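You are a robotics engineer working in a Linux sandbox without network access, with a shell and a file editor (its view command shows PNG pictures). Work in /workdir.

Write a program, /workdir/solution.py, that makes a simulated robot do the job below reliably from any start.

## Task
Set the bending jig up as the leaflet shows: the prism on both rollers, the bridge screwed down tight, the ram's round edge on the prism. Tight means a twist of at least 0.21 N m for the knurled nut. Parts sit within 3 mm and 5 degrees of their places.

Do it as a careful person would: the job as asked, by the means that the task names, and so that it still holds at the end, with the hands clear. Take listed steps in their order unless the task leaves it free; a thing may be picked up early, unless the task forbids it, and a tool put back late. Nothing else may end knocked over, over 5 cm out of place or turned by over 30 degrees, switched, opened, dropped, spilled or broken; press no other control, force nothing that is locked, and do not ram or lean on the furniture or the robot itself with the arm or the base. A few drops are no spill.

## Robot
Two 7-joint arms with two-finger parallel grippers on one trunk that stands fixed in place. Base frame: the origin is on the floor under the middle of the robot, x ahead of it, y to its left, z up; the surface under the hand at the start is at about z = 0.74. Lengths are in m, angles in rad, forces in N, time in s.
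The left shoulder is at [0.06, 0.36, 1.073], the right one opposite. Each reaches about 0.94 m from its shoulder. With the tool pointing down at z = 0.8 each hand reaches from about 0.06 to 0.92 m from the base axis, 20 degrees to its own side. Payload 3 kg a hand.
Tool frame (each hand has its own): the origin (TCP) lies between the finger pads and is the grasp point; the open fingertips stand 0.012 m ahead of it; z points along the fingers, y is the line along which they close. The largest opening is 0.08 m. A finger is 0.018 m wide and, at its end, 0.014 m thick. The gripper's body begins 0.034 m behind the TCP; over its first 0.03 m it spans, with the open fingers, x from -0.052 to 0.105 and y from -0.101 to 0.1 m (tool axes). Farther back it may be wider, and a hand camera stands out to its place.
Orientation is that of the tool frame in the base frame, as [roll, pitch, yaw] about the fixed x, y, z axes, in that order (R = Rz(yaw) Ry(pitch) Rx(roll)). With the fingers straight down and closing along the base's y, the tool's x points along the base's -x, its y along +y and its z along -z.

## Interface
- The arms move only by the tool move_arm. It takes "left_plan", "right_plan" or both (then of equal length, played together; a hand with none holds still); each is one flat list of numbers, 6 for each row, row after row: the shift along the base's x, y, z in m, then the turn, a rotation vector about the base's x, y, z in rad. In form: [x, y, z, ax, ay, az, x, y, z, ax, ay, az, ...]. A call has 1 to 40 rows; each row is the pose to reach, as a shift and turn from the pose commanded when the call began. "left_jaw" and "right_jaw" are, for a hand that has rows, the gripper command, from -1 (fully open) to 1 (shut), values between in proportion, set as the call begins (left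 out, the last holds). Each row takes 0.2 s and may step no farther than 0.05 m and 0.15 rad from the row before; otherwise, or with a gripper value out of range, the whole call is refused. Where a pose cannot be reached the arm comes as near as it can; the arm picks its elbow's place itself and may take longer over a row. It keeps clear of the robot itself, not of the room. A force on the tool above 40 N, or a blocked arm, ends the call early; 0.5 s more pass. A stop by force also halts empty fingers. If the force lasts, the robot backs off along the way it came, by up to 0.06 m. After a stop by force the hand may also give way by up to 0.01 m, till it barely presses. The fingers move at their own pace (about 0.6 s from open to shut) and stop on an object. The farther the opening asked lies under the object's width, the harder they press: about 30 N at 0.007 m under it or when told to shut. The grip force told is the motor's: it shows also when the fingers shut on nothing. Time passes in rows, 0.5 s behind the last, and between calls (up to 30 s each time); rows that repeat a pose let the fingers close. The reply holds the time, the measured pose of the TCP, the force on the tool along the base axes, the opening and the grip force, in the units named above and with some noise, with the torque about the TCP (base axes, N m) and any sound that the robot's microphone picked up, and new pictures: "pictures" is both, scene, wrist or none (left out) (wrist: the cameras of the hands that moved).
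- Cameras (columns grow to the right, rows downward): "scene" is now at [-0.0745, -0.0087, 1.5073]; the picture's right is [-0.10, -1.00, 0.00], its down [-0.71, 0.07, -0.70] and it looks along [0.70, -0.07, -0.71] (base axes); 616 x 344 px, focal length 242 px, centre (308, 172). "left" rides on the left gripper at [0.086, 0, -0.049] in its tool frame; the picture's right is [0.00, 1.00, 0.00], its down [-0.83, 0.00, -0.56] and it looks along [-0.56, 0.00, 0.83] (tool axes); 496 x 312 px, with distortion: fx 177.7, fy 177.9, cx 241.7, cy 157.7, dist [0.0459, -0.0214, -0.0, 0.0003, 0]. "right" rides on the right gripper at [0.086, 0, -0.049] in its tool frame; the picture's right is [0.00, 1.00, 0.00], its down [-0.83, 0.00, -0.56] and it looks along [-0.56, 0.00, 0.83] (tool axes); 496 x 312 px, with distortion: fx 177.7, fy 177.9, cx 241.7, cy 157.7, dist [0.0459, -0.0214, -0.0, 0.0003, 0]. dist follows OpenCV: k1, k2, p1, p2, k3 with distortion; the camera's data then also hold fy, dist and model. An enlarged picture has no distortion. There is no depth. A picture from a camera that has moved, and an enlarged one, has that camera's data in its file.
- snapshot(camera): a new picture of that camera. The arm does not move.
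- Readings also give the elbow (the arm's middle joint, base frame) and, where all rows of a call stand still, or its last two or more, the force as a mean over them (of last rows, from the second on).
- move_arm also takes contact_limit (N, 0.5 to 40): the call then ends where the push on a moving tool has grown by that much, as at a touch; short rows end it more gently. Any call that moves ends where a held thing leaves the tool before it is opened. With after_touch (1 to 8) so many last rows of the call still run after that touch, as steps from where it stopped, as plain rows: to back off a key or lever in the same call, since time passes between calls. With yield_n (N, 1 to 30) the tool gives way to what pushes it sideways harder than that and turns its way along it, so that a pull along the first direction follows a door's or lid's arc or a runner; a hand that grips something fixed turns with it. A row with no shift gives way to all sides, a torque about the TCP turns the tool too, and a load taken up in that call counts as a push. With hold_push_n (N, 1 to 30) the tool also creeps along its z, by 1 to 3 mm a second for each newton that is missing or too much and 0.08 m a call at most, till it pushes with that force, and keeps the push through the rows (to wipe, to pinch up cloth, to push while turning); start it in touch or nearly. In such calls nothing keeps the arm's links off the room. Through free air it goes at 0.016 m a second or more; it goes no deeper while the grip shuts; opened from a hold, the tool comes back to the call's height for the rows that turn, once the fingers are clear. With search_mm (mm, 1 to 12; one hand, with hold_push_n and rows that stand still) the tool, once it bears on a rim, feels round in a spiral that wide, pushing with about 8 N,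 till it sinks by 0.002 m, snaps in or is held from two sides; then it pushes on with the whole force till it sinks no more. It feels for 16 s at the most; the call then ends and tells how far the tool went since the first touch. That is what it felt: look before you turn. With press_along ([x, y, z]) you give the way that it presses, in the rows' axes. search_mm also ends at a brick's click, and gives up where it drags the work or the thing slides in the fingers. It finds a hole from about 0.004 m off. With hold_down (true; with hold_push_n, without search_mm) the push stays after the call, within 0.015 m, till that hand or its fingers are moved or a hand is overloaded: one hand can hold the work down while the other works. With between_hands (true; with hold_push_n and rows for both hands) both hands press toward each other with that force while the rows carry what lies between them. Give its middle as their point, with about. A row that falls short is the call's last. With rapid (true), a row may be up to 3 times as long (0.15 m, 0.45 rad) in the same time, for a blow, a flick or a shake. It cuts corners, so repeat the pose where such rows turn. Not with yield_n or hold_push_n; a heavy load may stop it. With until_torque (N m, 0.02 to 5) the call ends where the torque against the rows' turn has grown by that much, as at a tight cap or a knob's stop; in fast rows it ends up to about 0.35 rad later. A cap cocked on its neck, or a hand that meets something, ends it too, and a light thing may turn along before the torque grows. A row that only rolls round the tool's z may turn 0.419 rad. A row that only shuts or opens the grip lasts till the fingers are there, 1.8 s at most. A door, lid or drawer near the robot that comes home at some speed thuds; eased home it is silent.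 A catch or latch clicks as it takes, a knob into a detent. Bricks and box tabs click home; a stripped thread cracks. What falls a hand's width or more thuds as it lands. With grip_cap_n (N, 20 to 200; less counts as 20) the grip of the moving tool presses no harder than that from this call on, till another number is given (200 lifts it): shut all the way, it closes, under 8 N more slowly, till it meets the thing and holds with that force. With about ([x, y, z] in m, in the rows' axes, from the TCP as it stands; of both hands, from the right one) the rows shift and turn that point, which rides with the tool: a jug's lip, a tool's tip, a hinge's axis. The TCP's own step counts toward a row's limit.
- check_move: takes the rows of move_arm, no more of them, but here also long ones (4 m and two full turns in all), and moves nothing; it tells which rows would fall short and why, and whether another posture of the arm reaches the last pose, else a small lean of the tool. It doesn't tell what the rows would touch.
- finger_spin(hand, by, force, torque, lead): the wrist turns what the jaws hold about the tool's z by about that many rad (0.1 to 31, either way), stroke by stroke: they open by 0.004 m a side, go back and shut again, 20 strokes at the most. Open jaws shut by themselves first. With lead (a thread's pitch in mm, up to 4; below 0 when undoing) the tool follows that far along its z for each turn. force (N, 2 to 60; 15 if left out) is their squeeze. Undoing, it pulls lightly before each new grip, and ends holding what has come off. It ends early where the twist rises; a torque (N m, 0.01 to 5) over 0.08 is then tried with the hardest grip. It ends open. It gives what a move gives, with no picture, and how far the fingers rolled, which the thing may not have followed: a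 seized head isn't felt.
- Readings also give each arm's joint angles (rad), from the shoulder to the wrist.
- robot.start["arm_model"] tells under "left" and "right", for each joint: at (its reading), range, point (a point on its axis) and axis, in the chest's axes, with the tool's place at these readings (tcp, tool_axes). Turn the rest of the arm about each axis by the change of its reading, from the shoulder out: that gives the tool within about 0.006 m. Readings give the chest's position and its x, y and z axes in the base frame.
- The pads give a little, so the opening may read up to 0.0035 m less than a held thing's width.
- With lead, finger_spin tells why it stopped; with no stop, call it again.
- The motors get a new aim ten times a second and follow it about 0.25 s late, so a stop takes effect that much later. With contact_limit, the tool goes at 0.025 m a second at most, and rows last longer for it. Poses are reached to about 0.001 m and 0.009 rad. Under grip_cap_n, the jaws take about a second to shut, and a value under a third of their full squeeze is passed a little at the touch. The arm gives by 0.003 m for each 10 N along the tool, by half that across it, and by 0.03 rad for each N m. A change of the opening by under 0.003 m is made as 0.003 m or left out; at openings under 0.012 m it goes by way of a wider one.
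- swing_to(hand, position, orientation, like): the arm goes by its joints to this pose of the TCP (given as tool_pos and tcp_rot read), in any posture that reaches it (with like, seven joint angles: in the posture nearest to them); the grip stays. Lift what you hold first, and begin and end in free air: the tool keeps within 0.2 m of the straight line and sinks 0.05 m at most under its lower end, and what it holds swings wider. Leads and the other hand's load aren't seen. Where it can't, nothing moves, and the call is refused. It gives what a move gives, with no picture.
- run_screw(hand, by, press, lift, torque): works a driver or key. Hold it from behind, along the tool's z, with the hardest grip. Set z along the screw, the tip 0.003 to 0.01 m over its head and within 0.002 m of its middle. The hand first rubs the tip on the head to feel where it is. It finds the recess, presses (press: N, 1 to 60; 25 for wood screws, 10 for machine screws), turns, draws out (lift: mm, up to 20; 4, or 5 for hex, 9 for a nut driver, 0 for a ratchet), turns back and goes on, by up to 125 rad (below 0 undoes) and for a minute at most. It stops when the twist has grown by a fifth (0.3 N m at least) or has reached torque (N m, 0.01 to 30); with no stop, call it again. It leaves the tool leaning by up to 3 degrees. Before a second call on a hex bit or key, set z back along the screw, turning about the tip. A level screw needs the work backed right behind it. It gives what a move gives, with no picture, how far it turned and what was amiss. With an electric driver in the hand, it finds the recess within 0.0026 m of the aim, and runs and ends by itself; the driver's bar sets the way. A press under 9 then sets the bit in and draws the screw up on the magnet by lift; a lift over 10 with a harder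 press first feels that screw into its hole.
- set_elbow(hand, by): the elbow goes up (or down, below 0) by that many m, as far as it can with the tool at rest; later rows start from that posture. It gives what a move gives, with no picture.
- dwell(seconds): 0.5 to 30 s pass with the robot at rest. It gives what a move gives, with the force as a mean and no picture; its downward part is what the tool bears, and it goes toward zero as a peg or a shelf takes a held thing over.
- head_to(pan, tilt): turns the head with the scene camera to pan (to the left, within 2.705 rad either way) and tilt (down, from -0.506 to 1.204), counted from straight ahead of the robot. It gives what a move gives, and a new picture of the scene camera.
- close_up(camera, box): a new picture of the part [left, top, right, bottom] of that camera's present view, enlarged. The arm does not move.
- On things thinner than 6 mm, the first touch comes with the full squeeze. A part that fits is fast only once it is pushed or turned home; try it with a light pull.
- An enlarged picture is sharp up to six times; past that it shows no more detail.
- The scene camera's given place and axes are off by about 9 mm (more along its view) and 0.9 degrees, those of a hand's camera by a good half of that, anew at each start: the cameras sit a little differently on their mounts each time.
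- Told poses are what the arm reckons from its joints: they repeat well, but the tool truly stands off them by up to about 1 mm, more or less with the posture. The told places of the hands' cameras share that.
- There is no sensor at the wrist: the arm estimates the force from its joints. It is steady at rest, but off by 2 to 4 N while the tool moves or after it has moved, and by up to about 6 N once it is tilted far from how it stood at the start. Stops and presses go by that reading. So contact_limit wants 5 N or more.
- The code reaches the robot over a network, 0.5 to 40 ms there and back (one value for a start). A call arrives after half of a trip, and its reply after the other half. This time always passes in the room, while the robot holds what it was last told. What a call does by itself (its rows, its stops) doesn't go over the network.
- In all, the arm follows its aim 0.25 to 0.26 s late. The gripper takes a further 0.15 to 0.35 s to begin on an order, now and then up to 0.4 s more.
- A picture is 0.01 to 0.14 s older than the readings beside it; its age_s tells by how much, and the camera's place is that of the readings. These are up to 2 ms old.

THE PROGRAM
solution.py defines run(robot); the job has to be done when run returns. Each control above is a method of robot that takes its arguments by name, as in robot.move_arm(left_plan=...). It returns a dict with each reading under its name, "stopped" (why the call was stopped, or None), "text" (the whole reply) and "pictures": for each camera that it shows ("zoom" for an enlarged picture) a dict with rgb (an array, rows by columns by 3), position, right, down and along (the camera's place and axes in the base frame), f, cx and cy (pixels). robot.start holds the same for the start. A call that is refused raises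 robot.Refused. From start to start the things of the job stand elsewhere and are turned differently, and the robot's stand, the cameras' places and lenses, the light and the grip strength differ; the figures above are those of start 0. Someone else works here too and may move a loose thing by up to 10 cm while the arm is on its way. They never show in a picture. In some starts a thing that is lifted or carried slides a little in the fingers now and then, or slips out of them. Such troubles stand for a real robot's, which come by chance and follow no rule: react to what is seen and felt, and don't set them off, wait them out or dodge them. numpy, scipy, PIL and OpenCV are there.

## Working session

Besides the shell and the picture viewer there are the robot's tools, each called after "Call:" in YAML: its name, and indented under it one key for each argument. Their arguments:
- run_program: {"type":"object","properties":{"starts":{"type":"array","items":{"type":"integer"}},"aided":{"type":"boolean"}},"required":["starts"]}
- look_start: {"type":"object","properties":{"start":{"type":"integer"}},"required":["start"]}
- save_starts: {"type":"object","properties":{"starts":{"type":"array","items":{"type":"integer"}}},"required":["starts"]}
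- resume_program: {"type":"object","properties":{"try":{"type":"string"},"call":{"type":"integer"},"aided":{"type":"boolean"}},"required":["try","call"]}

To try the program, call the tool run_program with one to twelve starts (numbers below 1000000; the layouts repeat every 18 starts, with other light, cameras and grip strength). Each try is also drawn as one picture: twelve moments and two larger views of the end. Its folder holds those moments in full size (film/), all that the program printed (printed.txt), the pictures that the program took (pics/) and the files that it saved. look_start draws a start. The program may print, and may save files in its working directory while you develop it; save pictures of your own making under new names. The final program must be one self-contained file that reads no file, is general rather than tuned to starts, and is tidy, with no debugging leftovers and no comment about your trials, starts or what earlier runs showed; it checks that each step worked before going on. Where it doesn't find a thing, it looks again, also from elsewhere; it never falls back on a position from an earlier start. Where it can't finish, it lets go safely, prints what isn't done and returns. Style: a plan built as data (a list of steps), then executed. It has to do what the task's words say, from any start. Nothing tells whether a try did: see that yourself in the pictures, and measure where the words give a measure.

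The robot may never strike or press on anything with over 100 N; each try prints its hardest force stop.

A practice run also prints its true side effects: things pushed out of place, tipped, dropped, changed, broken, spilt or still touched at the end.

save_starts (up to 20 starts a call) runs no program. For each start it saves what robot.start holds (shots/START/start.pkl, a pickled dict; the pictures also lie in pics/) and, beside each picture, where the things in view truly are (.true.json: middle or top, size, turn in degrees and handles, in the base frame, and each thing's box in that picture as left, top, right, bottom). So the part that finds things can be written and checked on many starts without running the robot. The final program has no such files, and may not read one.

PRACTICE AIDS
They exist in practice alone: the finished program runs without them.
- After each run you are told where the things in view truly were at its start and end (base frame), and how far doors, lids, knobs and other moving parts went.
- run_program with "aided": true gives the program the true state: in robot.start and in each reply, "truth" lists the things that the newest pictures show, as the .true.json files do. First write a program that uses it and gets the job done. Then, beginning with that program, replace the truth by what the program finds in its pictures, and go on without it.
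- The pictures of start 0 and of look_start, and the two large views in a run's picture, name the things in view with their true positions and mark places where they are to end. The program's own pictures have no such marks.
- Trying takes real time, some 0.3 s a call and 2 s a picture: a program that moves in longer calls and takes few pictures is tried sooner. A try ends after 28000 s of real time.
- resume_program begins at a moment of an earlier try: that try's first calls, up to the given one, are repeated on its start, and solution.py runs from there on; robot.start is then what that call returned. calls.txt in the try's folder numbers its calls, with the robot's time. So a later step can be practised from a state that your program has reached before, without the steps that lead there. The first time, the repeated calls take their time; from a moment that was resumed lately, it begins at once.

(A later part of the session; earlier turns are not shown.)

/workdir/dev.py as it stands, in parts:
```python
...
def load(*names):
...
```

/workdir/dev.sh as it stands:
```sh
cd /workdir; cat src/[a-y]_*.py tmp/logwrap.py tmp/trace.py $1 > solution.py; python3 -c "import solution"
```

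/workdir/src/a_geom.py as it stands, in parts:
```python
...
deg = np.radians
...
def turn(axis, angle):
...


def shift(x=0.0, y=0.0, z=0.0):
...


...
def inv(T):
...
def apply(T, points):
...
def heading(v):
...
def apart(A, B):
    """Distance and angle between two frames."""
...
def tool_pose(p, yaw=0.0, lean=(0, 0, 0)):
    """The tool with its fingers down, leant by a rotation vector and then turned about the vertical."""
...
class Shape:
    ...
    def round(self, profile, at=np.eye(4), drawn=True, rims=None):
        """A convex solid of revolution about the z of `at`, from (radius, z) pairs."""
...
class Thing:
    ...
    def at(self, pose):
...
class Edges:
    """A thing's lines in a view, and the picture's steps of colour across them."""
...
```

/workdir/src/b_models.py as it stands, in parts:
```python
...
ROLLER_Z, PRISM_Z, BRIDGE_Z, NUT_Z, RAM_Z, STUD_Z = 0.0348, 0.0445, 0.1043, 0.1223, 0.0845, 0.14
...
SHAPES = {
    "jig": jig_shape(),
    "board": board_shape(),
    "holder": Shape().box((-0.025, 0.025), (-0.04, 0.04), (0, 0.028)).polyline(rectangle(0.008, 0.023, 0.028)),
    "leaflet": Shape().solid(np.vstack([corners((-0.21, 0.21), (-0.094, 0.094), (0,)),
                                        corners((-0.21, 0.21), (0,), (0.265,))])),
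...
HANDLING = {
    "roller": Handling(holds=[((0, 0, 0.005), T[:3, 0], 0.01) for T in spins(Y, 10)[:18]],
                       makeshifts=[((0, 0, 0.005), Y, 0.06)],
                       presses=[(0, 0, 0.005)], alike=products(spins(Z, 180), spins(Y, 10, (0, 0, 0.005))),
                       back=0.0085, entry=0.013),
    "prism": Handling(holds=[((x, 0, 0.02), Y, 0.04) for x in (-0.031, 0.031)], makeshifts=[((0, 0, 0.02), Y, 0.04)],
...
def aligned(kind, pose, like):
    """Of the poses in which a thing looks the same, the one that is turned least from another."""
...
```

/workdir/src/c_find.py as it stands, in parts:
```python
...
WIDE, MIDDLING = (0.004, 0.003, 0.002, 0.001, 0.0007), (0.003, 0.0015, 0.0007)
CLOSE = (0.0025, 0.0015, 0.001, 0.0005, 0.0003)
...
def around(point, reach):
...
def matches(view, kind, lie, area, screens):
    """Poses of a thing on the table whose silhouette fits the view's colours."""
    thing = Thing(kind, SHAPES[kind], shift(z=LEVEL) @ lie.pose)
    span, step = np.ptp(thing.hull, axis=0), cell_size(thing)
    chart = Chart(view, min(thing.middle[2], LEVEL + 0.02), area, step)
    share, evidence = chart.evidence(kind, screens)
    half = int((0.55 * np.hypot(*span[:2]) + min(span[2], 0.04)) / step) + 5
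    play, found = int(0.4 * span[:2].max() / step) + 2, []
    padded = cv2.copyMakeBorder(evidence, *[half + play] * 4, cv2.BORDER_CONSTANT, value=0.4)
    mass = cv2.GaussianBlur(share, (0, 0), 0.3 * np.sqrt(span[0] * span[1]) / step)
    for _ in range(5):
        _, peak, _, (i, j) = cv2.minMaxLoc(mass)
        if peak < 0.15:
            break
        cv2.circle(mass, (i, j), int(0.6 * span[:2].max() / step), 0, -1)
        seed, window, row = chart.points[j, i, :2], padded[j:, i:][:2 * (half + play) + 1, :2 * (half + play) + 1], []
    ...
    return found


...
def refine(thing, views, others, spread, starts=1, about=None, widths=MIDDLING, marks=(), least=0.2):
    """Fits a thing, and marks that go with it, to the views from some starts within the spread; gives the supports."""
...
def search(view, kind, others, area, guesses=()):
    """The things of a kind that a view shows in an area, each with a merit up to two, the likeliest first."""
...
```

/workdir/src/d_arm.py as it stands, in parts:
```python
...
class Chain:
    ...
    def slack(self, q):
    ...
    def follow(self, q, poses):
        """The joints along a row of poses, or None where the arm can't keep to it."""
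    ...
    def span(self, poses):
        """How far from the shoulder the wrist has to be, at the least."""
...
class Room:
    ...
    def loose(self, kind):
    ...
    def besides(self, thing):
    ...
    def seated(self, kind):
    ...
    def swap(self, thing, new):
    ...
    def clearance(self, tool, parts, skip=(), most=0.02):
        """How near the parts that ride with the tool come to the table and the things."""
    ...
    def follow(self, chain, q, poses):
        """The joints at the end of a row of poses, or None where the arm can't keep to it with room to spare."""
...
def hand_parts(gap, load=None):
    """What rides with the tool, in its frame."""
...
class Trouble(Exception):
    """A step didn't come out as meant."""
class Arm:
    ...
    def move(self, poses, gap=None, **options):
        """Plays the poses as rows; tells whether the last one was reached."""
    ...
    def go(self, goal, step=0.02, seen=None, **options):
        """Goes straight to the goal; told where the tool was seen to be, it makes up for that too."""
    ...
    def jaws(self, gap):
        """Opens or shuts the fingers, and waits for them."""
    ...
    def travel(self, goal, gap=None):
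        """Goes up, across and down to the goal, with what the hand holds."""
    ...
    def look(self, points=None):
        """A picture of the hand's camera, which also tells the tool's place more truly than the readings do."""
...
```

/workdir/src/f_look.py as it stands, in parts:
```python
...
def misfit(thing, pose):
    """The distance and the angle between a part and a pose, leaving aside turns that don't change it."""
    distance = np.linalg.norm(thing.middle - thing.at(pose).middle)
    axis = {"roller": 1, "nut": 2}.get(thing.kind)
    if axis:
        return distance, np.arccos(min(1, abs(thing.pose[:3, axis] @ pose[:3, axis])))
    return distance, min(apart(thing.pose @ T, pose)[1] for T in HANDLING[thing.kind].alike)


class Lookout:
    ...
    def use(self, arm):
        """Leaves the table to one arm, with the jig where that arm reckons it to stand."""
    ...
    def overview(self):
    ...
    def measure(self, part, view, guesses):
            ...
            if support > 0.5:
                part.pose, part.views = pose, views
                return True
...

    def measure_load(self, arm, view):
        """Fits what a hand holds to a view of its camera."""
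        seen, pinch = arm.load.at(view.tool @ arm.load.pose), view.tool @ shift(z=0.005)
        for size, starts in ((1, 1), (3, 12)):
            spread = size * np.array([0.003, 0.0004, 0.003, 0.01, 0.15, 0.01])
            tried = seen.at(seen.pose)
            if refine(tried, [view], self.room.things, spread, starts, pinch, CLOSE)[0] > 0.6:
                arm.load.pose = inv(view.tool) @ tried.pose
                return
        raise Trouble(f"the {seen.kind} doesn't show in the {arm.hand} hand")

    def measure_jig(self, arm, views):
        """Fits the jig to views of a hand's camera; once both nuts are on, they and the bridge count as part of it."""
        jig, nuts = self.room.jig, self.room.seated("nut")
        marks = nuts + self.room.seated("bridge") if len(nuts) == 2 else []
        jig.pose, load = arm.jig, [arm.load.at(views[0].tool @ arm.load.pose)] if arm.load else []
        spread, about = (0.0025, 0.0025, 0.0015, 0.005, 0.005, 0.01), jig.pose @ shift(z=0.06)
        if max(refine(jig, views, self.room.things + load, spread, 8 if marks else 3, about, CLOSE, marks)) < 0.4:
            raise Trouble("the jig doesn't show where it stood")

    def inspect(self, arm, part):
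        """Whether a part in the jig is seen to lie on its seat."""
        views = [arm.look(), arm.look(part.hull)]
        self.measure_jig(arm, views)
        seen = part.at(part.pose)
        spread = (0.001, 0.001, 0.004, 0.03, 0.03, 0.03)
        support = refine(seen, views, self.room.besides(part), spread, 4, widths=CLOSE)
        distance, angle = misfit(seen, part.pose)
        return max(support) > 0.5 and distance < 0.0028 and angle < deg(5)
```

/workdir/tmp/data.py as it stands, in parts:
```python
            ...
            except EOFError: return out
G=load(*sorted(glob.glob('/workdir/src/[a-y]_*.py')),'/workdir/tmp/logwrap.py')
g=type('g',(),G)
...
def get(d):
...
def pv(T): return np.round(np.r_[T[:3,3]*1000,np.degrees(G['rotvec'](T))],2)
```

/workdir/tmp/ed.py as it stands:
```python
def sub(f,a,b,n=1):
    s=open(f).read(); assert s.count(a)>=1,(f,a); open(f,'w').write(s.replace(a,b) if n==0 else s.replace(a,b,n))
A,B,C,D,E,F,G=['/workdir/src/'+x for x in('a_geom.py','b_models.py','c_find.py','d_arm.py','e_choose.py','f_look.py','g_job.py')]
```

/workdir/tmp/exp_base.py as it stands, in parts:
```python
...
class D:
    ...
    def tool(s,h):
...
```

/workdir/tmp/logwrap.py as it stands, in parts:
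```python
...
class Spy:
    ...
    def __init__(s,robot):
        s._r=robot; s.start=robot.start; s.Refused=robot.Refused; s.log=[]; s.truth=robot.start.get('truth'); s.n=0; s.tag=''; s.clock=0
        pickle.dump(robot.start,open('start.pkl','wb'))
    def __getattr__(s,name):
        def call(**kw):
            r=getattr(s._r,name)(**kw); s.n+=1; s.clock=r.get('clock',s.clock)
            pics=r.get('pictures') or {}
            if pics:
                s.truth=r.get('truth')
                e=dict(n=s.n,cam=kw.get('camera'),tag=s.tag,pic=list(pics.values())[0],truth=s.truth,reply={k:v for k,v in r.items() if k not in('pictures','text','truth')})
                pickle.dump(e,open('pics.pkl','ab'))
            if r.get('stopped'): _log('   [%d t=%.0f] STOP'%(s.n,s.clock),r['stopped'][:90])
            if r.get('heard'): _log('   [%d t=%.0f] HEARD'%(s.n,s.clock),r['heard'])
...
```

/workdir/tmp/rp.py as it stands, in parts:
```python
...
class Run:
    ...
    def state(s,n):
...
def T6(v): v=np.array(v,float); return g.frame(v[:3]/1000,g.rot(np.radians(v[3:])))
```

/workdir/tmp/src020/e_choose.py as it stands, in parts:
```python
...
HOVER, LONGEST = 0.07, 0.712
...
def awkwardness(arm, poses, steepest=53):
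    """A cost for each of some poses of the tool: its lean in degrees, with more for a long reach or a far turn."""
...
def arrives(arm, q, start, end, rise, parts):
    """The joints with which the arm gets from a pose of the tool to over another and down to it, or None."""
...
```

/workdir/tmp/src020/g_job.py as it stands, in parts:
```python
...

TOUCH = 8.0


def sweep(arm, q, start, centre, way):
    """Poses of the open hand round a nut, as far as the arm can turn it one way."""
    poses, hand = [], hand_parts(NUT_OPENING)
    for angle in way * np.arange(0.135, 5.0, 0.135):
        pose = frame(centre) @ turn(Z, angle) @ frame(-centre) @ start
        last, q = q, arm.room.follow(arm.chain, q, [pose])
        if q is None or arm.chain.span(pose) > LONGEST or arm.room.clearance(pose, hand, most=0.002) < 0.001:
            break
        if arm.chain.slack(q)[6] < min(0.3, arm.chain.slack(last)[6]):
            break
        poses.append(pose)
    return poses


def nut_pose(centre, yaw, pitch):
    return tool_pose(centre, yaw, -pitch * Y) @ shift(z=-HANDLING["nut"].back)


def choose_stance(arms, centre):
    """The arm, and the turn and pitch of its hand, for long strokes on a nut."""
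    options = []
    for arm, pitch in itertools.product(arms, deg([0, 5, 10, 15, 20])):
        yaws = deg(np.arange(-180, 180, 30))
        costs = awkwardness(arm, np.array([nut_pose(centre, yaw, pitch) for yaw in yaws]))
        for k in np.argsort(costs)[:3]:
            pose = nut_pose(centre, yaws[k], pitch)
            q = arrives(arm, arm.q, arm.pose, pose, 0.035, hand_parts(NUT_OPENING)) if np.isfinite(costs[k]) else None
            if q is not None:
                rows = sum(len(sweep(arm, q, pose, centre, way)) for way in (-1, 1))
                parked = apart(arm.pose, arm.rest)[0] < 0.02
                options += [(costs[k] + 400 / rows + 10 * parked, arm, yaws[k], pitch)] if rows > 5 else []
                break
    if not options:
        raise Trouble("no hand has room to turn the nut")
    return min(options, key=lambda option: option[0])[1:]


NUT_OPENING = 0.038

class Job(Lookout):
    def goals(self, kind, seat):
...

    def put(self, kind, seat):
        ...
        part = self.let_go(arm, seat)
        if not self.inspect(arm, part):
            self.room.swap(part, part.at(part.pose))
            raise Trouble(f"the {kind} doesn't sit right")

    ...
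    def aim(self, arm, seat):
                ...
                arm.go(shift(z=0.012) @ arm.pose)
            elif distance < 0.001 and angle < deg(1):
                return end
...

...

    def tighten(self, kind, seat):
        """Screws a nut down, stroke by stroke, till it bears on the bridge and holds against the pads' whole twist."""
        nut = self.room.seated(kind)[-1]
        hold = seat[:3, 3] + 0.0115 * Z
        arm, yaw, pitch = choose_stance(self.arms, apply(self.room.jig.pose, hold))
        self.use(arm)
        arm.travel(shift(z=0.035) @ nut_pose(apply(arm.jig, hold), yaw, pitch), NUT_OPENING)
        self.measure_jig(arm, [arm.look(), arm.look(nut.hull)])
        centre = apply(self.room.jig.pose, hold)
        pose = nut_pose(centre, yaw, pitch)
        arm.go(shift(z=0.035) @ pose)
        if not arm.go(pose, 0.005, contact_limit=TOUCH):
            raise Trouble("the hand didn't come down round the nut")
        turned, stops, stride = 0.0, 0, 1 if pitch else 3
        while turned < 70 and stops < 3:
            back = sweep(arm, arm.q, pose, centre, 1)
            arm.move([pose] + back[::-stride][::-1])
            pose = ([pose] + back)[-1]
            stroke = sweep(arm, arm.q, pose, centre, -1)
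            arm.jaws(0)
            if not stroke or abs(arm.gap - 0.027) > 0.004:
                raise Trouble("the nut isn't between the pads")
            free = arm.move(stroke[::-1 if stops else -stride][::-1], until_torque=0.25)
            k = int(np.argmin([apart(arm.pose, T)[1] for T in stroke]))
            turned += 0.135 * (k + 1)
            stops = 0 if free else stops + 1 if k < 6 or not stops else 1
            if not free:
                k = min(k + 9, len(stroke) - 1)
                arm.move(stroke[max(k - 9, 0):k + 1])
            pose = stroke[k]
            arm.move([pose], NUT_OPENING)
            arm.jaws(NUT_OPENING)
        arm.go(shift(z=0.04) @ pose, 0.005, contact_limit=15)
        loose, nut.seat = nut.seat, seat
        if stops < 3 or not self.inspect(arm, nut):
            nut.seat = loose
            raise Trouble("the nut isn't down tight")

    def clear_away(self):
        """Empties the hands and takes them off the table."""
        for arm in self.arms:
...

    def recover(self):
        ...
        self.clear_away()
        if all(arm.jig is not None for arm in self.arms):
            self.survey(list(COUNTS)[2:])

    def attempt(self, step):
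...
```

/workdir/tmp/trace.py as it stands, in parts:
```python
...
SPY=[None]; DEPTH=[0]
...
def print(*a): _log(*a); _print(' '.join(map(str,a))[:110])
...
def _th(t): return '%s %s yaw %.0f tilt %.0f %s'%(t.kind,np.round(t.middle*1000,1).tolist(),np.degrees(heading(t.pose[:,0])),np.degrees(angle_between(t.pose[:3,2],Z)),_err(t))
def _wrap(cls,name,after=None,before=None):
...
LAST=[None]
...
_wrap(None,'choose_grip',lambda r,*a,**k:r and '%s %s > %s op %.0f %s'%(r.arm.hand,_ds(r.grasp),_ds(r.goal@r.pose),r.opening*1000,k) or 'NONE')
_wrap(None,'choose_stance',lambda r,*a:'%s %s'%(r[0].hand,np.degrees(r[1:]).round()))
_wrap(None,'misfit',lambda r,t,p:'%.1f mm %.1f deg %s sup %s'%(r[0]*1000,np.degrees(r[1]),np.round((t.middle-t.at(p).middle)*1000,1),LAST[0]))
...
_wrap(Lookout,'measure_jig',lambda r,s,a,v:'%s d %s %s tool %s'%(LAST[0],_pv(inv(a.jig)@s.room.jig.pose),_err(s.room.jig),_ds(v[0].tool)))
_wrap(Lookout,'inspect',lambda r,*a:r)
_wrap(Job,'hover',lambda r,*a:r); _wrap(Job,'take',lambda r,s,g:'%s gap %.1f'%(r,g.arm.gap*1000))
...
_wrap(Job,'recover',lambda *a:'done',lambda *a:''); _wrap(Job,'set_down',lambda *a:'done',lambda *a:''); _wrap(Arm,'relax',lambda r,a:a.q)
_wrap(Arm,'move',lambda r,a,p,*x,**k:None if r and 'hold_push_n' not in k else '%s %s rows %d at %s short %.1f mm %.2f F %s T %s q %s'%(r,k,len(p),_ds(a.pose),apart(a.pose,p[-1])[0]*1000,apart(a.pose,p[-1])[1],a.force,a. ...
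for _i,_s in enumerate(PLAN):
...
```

```bash
cd /workdir/tmp; cat > e.py <<'E'
from ed import *
sub(F,'''    distance = np.linalg.norm(thing.middle - thing.at(pose).middle)
    axis = {"roller": 1, "nut": 2}.get(thing.kind)
    if axis:
        return distance, np.arccos(min(1, abs(thing.pose[:3, axis] @ pose[:3, axis])))
    return distance, min(apart(thing.pose @ T, pose)[1] for T in HANDLING[thing.kind].alike)
''','''    return np.linalg.norm(thing.middle - thing.at(pose).middle), apart(aligned(thing.kind, thing.pose, pose), pose)[1]
''')
sub(F,"part.pose, part.views = pose, views","part.pose, part.views = aligned(part.kind, pose, part.pose), views")
sub(F,'''        for size, starts in ((1, 1), (3, 12)):
            spread = size * np.array([0.003, 0.0004, 0.003, 0.01, 0.15, 0.01])
            tried = seen.at(seen.pose)
            if refine(tried, [view], self.room.things, spread, starts, pinch, CLOSE)[0] > 0.6:
                arm.load.pose = inv(view.tool) @ tried.pose
                return
''','''        for slide, swing, starts in ((0.003, 0.15, 1), (0.008, 0.45, 12), (0.012, 1.2, 40)):
            tried, spread = seen.at(seen.pose), (slide, 0.0005, slide, 0.02, swing, 0.02)
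            if refine(tried, [view], self.room.things, spread, starts, pinch, CLOSE, least=0)[0] > 0.6:
                arm.load.pose = inv(view.tool) @ tried.pose
                return
''')
s=open(F).read()
a=s.index('    def measure_jig(')
s=s[:a]+'''    def measure_jig(self, arm, views):
        """Fits the jig to views of a hand's camera; once both nuts are on, they and the bridge count as part of it."""
        jig, nuts = self.room.jig, self.room.seated("nut")
        marks = nuts + self.room.seated("bridge") if len(nuts) == 2 else []
        jig.pose, load = arm.jig, [arm.load.at(views[0].tool @ arm.load.pose)] if arm.load else []
        spread, about = (0.0025, 0.0025, 0.0015, 0.005, 0.005, 0.01), jig.pose @ shift(z=0.06)
        if max(refine(jig, views, self.room.things + load, spread, 8 if marks else 4, about, CLOSE, marks, 0)) < 0.45:
            raise Trouble("the jig doesn't show where it stood")

    def follow_jig(self, before):
        """Takes over, for both arms, how the jig is seen to have moved along the table."""
        change = inv(before) @ self.room.jig.pose
        for arm in self.arms:
            arm.jig = arm.jig @ shift(*change[:2, 3]) @ turn(Z, heading(change[:, 0]))

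    def check_jig(self):
        """Looks from above whether the jig has been pushed, with all that sits in it."""
        view, jig, before, fits = self.overview(), self.room.jig, self.arms[-1].jig, []
        marks = [thing for thing in self.room.things if thing.seat is not None]
        found = search(view, "jig", self.room.loose("leaflet"), around(jig.place, 0.25))
        for pose in [before] + [aligned("jig", seen.pose, before) for _, seen in found[:1]]:
            jig.pose = pose
            support = refine(jig, [view], self.room.things, (0.01, 0.01, 0, 0, 0, 0.15), 12, None, WIDE, marks, 0)
            fits.append((np.mean(support), jig.pose))
        jig.pose = max(fits, key=lambda found: found[0])[1]
        distance, angle = apart(jig.pose, before)
        if distance > 0.003 or angle > deg(1.5):
            self.follow_jig(before)
        jig.pose = self.arms[-1].jig

    def inspect(self, arm, part):
        """Makes sure that a part lies on its seat in the jig; if not, it counts as loose again."""
        views = [arm.look(), arm.look(part.hull)]
        self.measure_jig(arm, views)
        self.follow_jig(arm.jig)
        seen, spread = part.at(part.pose), (0.001, 0.001, 0.004, 0.03, 0.03, 0.03)
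        support = refine(seen, views, self.room.besides(part), spread, 4, widths=CLOSE)
        distance, angle = misfit(seen, part.pose)
        if max(support) < 0.5 or distance > 0.0028 or angle > deg(5):
            self.room.swap(part, seen)
            raise Trouble(f"the {part.kind} doesn't sit right")
'''
open(F,'w').write(s)
E
python3 e.py; grep -n "tighten" -A3 ../runs/020_start10/trace.txt | head; sed -n '118,135p' ../runs/020_start10/trace.txt | cut -c1-200; cat ../runs/020_start10/calls.txt | sed -n '150,160p' | cut -c1-200; ls ../runs/020_start10
```

```text
 143  240 inspect True 
 143  240 ===== screw the far nut tight
 143  240 choose_stance left [-30.   0.] 
 146  244 measure_jig [0.94, 1.0] d [-0.6, -0.2, 0.2, 0.0, -0.0, 0.0] err [-2.1, 0.1, 0.2] tilt 0 tool [703.8, -10.2, 913.7] yaw -30 lean 0 
   [166 t=284] STOP stopped in row 13 (left hand): the torque grew by the amount asked; the commanded pose is 
 166  284 move False {'until_torque': 0.25} rows 13 at [704.0, -10.0, 878.3] yaw 152 lean 0 short 0.7 mm 0.00 F [-0.1  0.7  1.1] T [0.03 0.05 0.14] q [ 0.22  0.88  0.44  1.3  -0.39  1.04 -2.92] 
   [177 t=318] STOP stopped in row 12 (left hand): the torque grew by the amount asked; the commanded pose is 
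 177  318 move False {'until_torque': 0.25} rows 13 at [704.4, -10.5, 878.5] yaw -174 lean 0 short 0.8 mm 0.59 F [-0.7  1.8  0.6] T [-0.25  0.19 -0.11] q [ 0.27  0.86  0.35  1.31 -0.32  1.02 -2.36] 
   [188 t=348] STOP stopped in row 9 (left hand): the torque grew by the amount asked; the commanded pose is n
 188  348 move False {'until_torque': 0.25} rows 13 at [704.5, -10.9, 878.7] yaw -86 lean 0 short 1.1 mm 2.12 F [-0.4  1.8  0. ] T [-0.06  0.03 -0.14] q [ 0.4   0.84  0.16  1.31 -0.14  1.   -0.92] 
   [194 t=357] STOP stopped in row 2 (left hand): the torque grew by the amount asked; the commanded pose is n
 194  357 move False {'until_torque': 0.25} rows 37 at [704.6, -9.6, 879.5] yaw 76 lean 0 short 1.0 mm 1.33 F [ 4.  -1.8  0.9] T [-0.12  0.07 -0.18] q [ 0.75  0.86 -0.32  1.31  0.29  1.02  1.7 ] 
   [200 t=365] STOP stopped in row 3 (left hand): the torque grew by the amount asked; the commanded pose is n
 200  365 move False {'until_torque': 0.25} rows 37 at [704.7, -9.5, 879.0] yaw 73 lean 0 short 1.0 mm 1.37 F [ 0.9 -0.8  1.2] T [-0.08  0.29  0.12] q [ 0.73  0.85 -0.3   1.31  0.26  1.02  1.67] 
 206  372  measure_jig [0.73, 1.0] d [-0.1, -0.3, 0.3, -0.0, 0.0, -0.0] err [-2.1, -0.4, 0.3] tilt 0 tool [704.6, -10.1, 919.4] yaw 1 lean 0 
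 206  372  misfit 0.3 mm 1.0 deg [ 0.3 -0.1  0.2] sup [0.92, 0.97] 
 206  372 inspect True 
 206  372 ===== set a nut on the near post
150 250.4 s move_arm
151 253.5 s move_arm
152 254.4 s move_arm
153 255.2 s move_arm
154 258.6 s move_arm
155 259.7 s move_arm
156 263.3 s move_arm
157 264.6 s move_arm
158 265.3 s move_arm
159 268.7 s move_arm
160 269.9 s move_arm
calls.txt
film
film.png
pics
pics.pkl
printed.txt
solution.py
start.pkl
state_000.pkl
state_024.pkl
state_047.pkl
state_072.pkl
state_096.pkl
state_119.pkl
state_143.pkl
state_206.pkl
state_234.pkl
state_297.pkl
state_321.pkl
trace.txt
```

```bash
cd /workdir/tmp; cat > e.py <<'E'
from ed import *
sub(F,'''        """Makes sure that a part lies on its seat in the jig; if not, it counts as loose again."""
''','''        """Looks at a part in the jig; tells whether it lies on its seat, and gives it as it is seen."""
''')
sub(F,'''        if max(support) < 0.5 or distance > 0.0028 or angle > deg(5):
            self.room.swap(part, seen)
            raise Trouble(f"the {part.kind} doesn't sit right")
''','''        return max(support) > 0.5 and distance < 0.0028 and angle < deg(5), seen

    def follow_nut(self, arm, nut):
        """Sees, from the hand that stands round a nut, where its post is and how far down it has come."""
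        seen, view = nut.at(nut.pose), arm.look(nut.surroundings)
        if refine(seen, [view], self.room.besides(nut), (0.002, 0.002, 0.003, 0, 0, 0), 6, widths=CLOSE)[0] > 0.6:
            x, y, z = seen.place - nut.place
            nut.jig.pose, nut.seat = shift(x, y) @ nut.jig.pose, shift(z=z) @ nut.seat
        if apart(nut.jig.pose, arm.jig)[0] > 0.006:
            raise Trouble("the jig has shifted")
''')
s=open(G).read()
a=s.index('TOUCH = 8.0'); b=s.index('class Job(')
s=s[:a]+'''TOUCH = 8.0
NUT_OPENING, NUT_TORQUE, NOTCH = 0.038, 0.25, 0.135


class Stance(NamedTuple):
    """How a hand stands round a nut."""
    arm: Arm
    seat: np.ndarray
    yaw: float
    pitch: float

    @property
    def pose(self):
        centre = apply(self.arm.room.jig.pose @ self.seat, 0.0115 * Z)
        return tool_pose(centre, self.yaw, -self.pitch * Y) @ shift(z=-HANDLING["nut"].back)

    def sweep(self, q, way):
        """This stance and the ones after it, a notch apart, as far as the arm can turn the hand one way."""
        arm, stances, hand = self.arm, [self], hand_parts(NUT_OPENING)
        for angle in way * np.arange(NOTCH, 5.0, NOTCH):
            stance = self._replace(yaw=self.yaw + angle)
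            pose = stance.pose
            last, q = q, arm.room.follow(arm.chain, q, [pose])
            if q is None or arm.chain.span(pose) > LONGEST or arm.room.clearance(pose, hand, most=0.002) < 0.001:
                break
            if arm.chain.slack(q)[6] < min(0.3, arm.chain.slack(last)[6]):
                break
            stances.append(stance)
        return stances


def choose_stance(arms, seat):
    """The arm, and the turn and pitch of its hand, for long strokes on a nut."""
    options = []
    for arm, pitch in itertools.product(arms, deg([0, 5, 10, 15, 20])):
        stances = [Stance(arm, seat, yaw, pitch) for yaw in deg(np.arange(-180, 180, 30))]
        costs = awkwardness(arm, np.array([stance.pose for stance in stances]))
        for k in np.argsort(costs)[:min(3, np.isfinite(costs).sum())]:
            q = arrives(arm, arm.q, arm.pose, stances[k].pose, 0.035, hand_parts(NUT_OPENING))
            if q is not None:
                notches = sum(len(stances[k].sweep(q, way)) - 1 for way in (-1, 1))
                parked = apart(arm.pose, arm.rest)[0] < 0.02
                options += [(costs[k] + 400 / notches + 10 * parked, stances[k])] if notches > 5 else []
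                break
    if not options:
        raise Trouble("no hand has room to turn the nut")
    return min(options, key=lambda option: option[0])[1]


def swing(stances, quick, **options):
    """Turns a hand from the first stance through the others; tells whether it got there without meeting the torque."""
    arm, stride = stances[0].arm, 3 if quick and not stances[0].pitch else 1
    free = arm.move([stance.pose for stance in stances[:0:-stride][::-1] or stances], **options)
    if not free and "torque" not in (arm.stop or ""):
        raise Trouble(f"the {arm.hand} hand is hindered round the nut ({arm.stop})")
    return free


'''+s[b:]
a=s.index('    def tighten('); b=s.index('    def clear_away(')
s=s[:a]+'''    def tighten(self, kind, seat):
        """Screws a nut down till it is seen on the bridge, and stroke after stroke meets the full torque at once."""
        nut, stance = self.room.seated(kind)[-1], choose_stance(self.arms, seat)
        arm, turned, stops = stance.arm, 0.0, 0
        self.use(arm)
        arm.travel(shift(z=0.035) @ stance.pose, NUT_OPENING)
        self.measure_jig(arm, [arm.look(), arm.look(nut.hull)])
        arm.go(shift(z=0.035) @ stance.pose)
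        if not arm.go(stance.pose, 0.005, contact_limit=TOUCH):
            raise Trouble("the hand didn't come down round the nut")
        while stops < 3:
            if turned > 75:
                raise Trouble("the nut doesn't come down tight")
            back = stance.sweep(arm.q, 1)
            swing(back, True)
            self.follow_nut(arm, nut)
            down = nut.seat[2, 3] - seat[2, 3] < 0.0015
            stance, met = self.stroke(back[-1], not stops)
            turned += back[-1].yaw - stance.yaw
            stops = 0 if met is None else stops + 1 if down and met < 0.8 else 1
        arm.go(shift(z=0.04) @ stance.pose, 0.005, contact_limit=15)
        nut.seat = seat
        if not self.inspect(arm, nut)[0]:
            raise Trouble("the nut isn't down on the bridge")

    def stroke(self, stance, quick):
        """Takes the nut, turns it and lets go; gives the stance then, and after what angle it met the torque, if so."""
        arm, stances, met = stance.arm, stance.sweep(stance.arm.q, -1), None
        arm.move([stance.pose])
        arm.jaws(0)
        if len(stances) < 3 or abs(arm.gap - 0.027) > 0.004:
            raise Trouble("the nut isn't between the pads")
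        if not swing(stances, quick, until_torque=NUT_TORQUE):
            k = int(np.argmin([apart(arm.pose, later.pose)[1] for later in stances]))
            met, stances = k * NOTCH, stances[k:k + 10]
            swing(stances, False)  # on, with all the twist that the pads can give
        arm.move([stances[-1].pose], NUT_OPENING)
        arm.jaws(NUT_OPENING)
        return stances[-1], met

'''+s[b:]
s=s.replace('''        if not self.inspect(arm, part):
            self.room.swap(part, part.at(part.pose))
''','''        fine, seen = self.inspect(arm, part)
        if not fine:
            self.room.swap(part, seen)
''')
s=s.replace('''        for _ in range(5):
            goal = self.goals(arm.load.kind, seat)[k]''','''        for n in range(6):
            goal = self.goals(arm.load.kind, seat)[k]''')
s=s.replace("elif distance < 0.001 and angle < deg(1):","elif distance < 0.0008 + 0.0002 * n and angle < deg(1 + 0.1 * n):")
s=s.replace('''        if all(arm.jig is not None for arm in self.arms):
''','''        if all(arm.jig is not None for arm in self.arms):
            self.check_jig()
''')
open(G,'w').write(s)
T='/workdir/tmp/trace.py'
sub(T,"lambda r,*a:'%s %s'%(r[0].hand,np.degrees(r[1:]).round()))","lambda r,*a:'%s %s'%(r[0].hand,np.degrees(r[2:]).round()))")
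sub(T,"_wrap(Lookout,'inspect',lambda r,*a:r)","""_wrap(Lookout,'inspect',lambda r,*a:r[0])
_wrap(Lookout,'follow_nut',lambda r,s,a,n:'%s h %.1f d %s'%(LAST[0],(n.seat[2,3]-NUT_Z)*1000,np.round((n.jig.place-a.jig[:3,3])*1000,1)[:2]))
_wrap(Job,'stroke',lambda r,s,st,q:'turn %.1f met %s grip %s'%(st.yaw-r[0].yaw,r[1] and round(r[1],1),SPY[0].grip))
_wrap(Lookout,'check_jig',lambda r,s:'%s %s'%(LAST[0],_th(s.room.jig)))""")
sub(T,"None if r and 'hold_push_n' not in k else","None if r and 'hold_push_n' not in k or 'torque grew' in (a.stop or '') else")
L='/workdir/tmp/logwrap.py'
sub(L,"s.clock=0\n","s.clock=0; s.grip=0\n")
sub(L,"            pics=r.get('pictures') or {}\n","            pics=r.get('pictures') or {}\n            if kw.get('until_torque'): s.grip=max(r.get('left_finger_force',0),r.get('right_finger_force',0))\n")
sub(L,"if r.get('stopped'):","if r.get('stopped') and 'torque grew' not in r['stopped']:")
E
python3 e.py; cd ..; sh dev.sh; cd tmp; cat > u6.py <<'E'
from rp import *
import time
# ram aim pictures, and check_jig on the pushed jig
for name,ns in (('020_start16',[(330,331),(330,333),(330,335),(330,337),(330,339),(358,359),(358,361)]),('020_start15',[(415,416),(415,418)])):
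    R=Run(name); room=R.state(ns[0][0]); room.things=[t for t in room.things if t.kind!='ram']
    for w,z in ns:
        vs=[R.view(z,0.044),R.view(w,0.044)]; arm=vs[0].arm; arm.load=g.Thing('ram',g.SHAPES['ram'],T6([-60.8,0,8,132.5,0,121.7] if name[-1]=='6' else [-61.2,-0.2,8.5,132.1,0.6,122.1]))
        R.job.measure_load(arm,vs[0]); R.job.measure_jig(arm,vs); print(name,z,pv(g.inv(arm.jig@g.shift(z=.12))@room.jig.pose@g.shift(z=.12)),[round(g.Edges(v,room.seated('bridge')[0],.001,room.things+v.hand+[arm.load.at(v.tool@arm.load.pose)]).support(),2) for v in vs])
R=Run('020_start5'); room=R.state(470); ns=[n for n,e in R.L.items() if e['cam']=='scene' and e['pic']['f']>300]; print(ns)
R.job.scene.mount.pose=T6([0.4,3,5,-1,0.1,-0.6])
n=[n for n in ns if n>461][0]; v=R.view(n); R.job.overview=lambda:v
t0=time.process_time(); b=R.job.arms[1].jig; R.job.check_jig(); print(pv(g.inv(b)@room.jig.pose),time.process_time()-t0,[t for t in R.L[n]['truth'] if 'jig' in t['name']],room.jig.middle,np.degrees(g.heading(room.jig.pose[:,0])))
E
python3 u6.py
```

```text
020_start16 331 [0.25 0.17 0.4  0.01 0.01 0.11] [0.93, 1.0]
020_start16 333 [0.46 0.1  0.57 0.01 0.01 0.14] [1.0, 1.0]
020_start16 335 [0.59 0.14 0.56 0.01 0.02 0.13] [0.97, 1.0]
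020_start16 337 [0.52 0.18 0.51 0.01 0.02 0.14] [0.97, 1.0]
020_start16 339 [0.56 0.21 0.57 0.   0.02 0.09] [0.97, 1.0]
020_start16 359 [0.33 0.08 0.31 0.01 0.01 0.15] [1.0, 1.0]
020_start16 361 [0.48 0.04 0.5  0.01 0.02 0.15] [0.95, 1.0]
020_start15 416 [ 1.14 -0.04  1.09 -0.01 -0.01 -0.15] [1.0, 1.0]
020_start15 418 [ 0.98 -0.01  1.08 -0.01 -0.01 -0.09] [1.0, 1.0]
[3, 18, 19, 20, 21, 22, 23, 24, 236, 237, 238, 239, 464, 465, 472, 473, 479, 480, 486, 487]
[ -3.77  -5.     0.     0.     0.   -12.71] 5.561605614999998 [] [ 0.75229225 -0.00680043  0.81      ] -102.68349703048246
```

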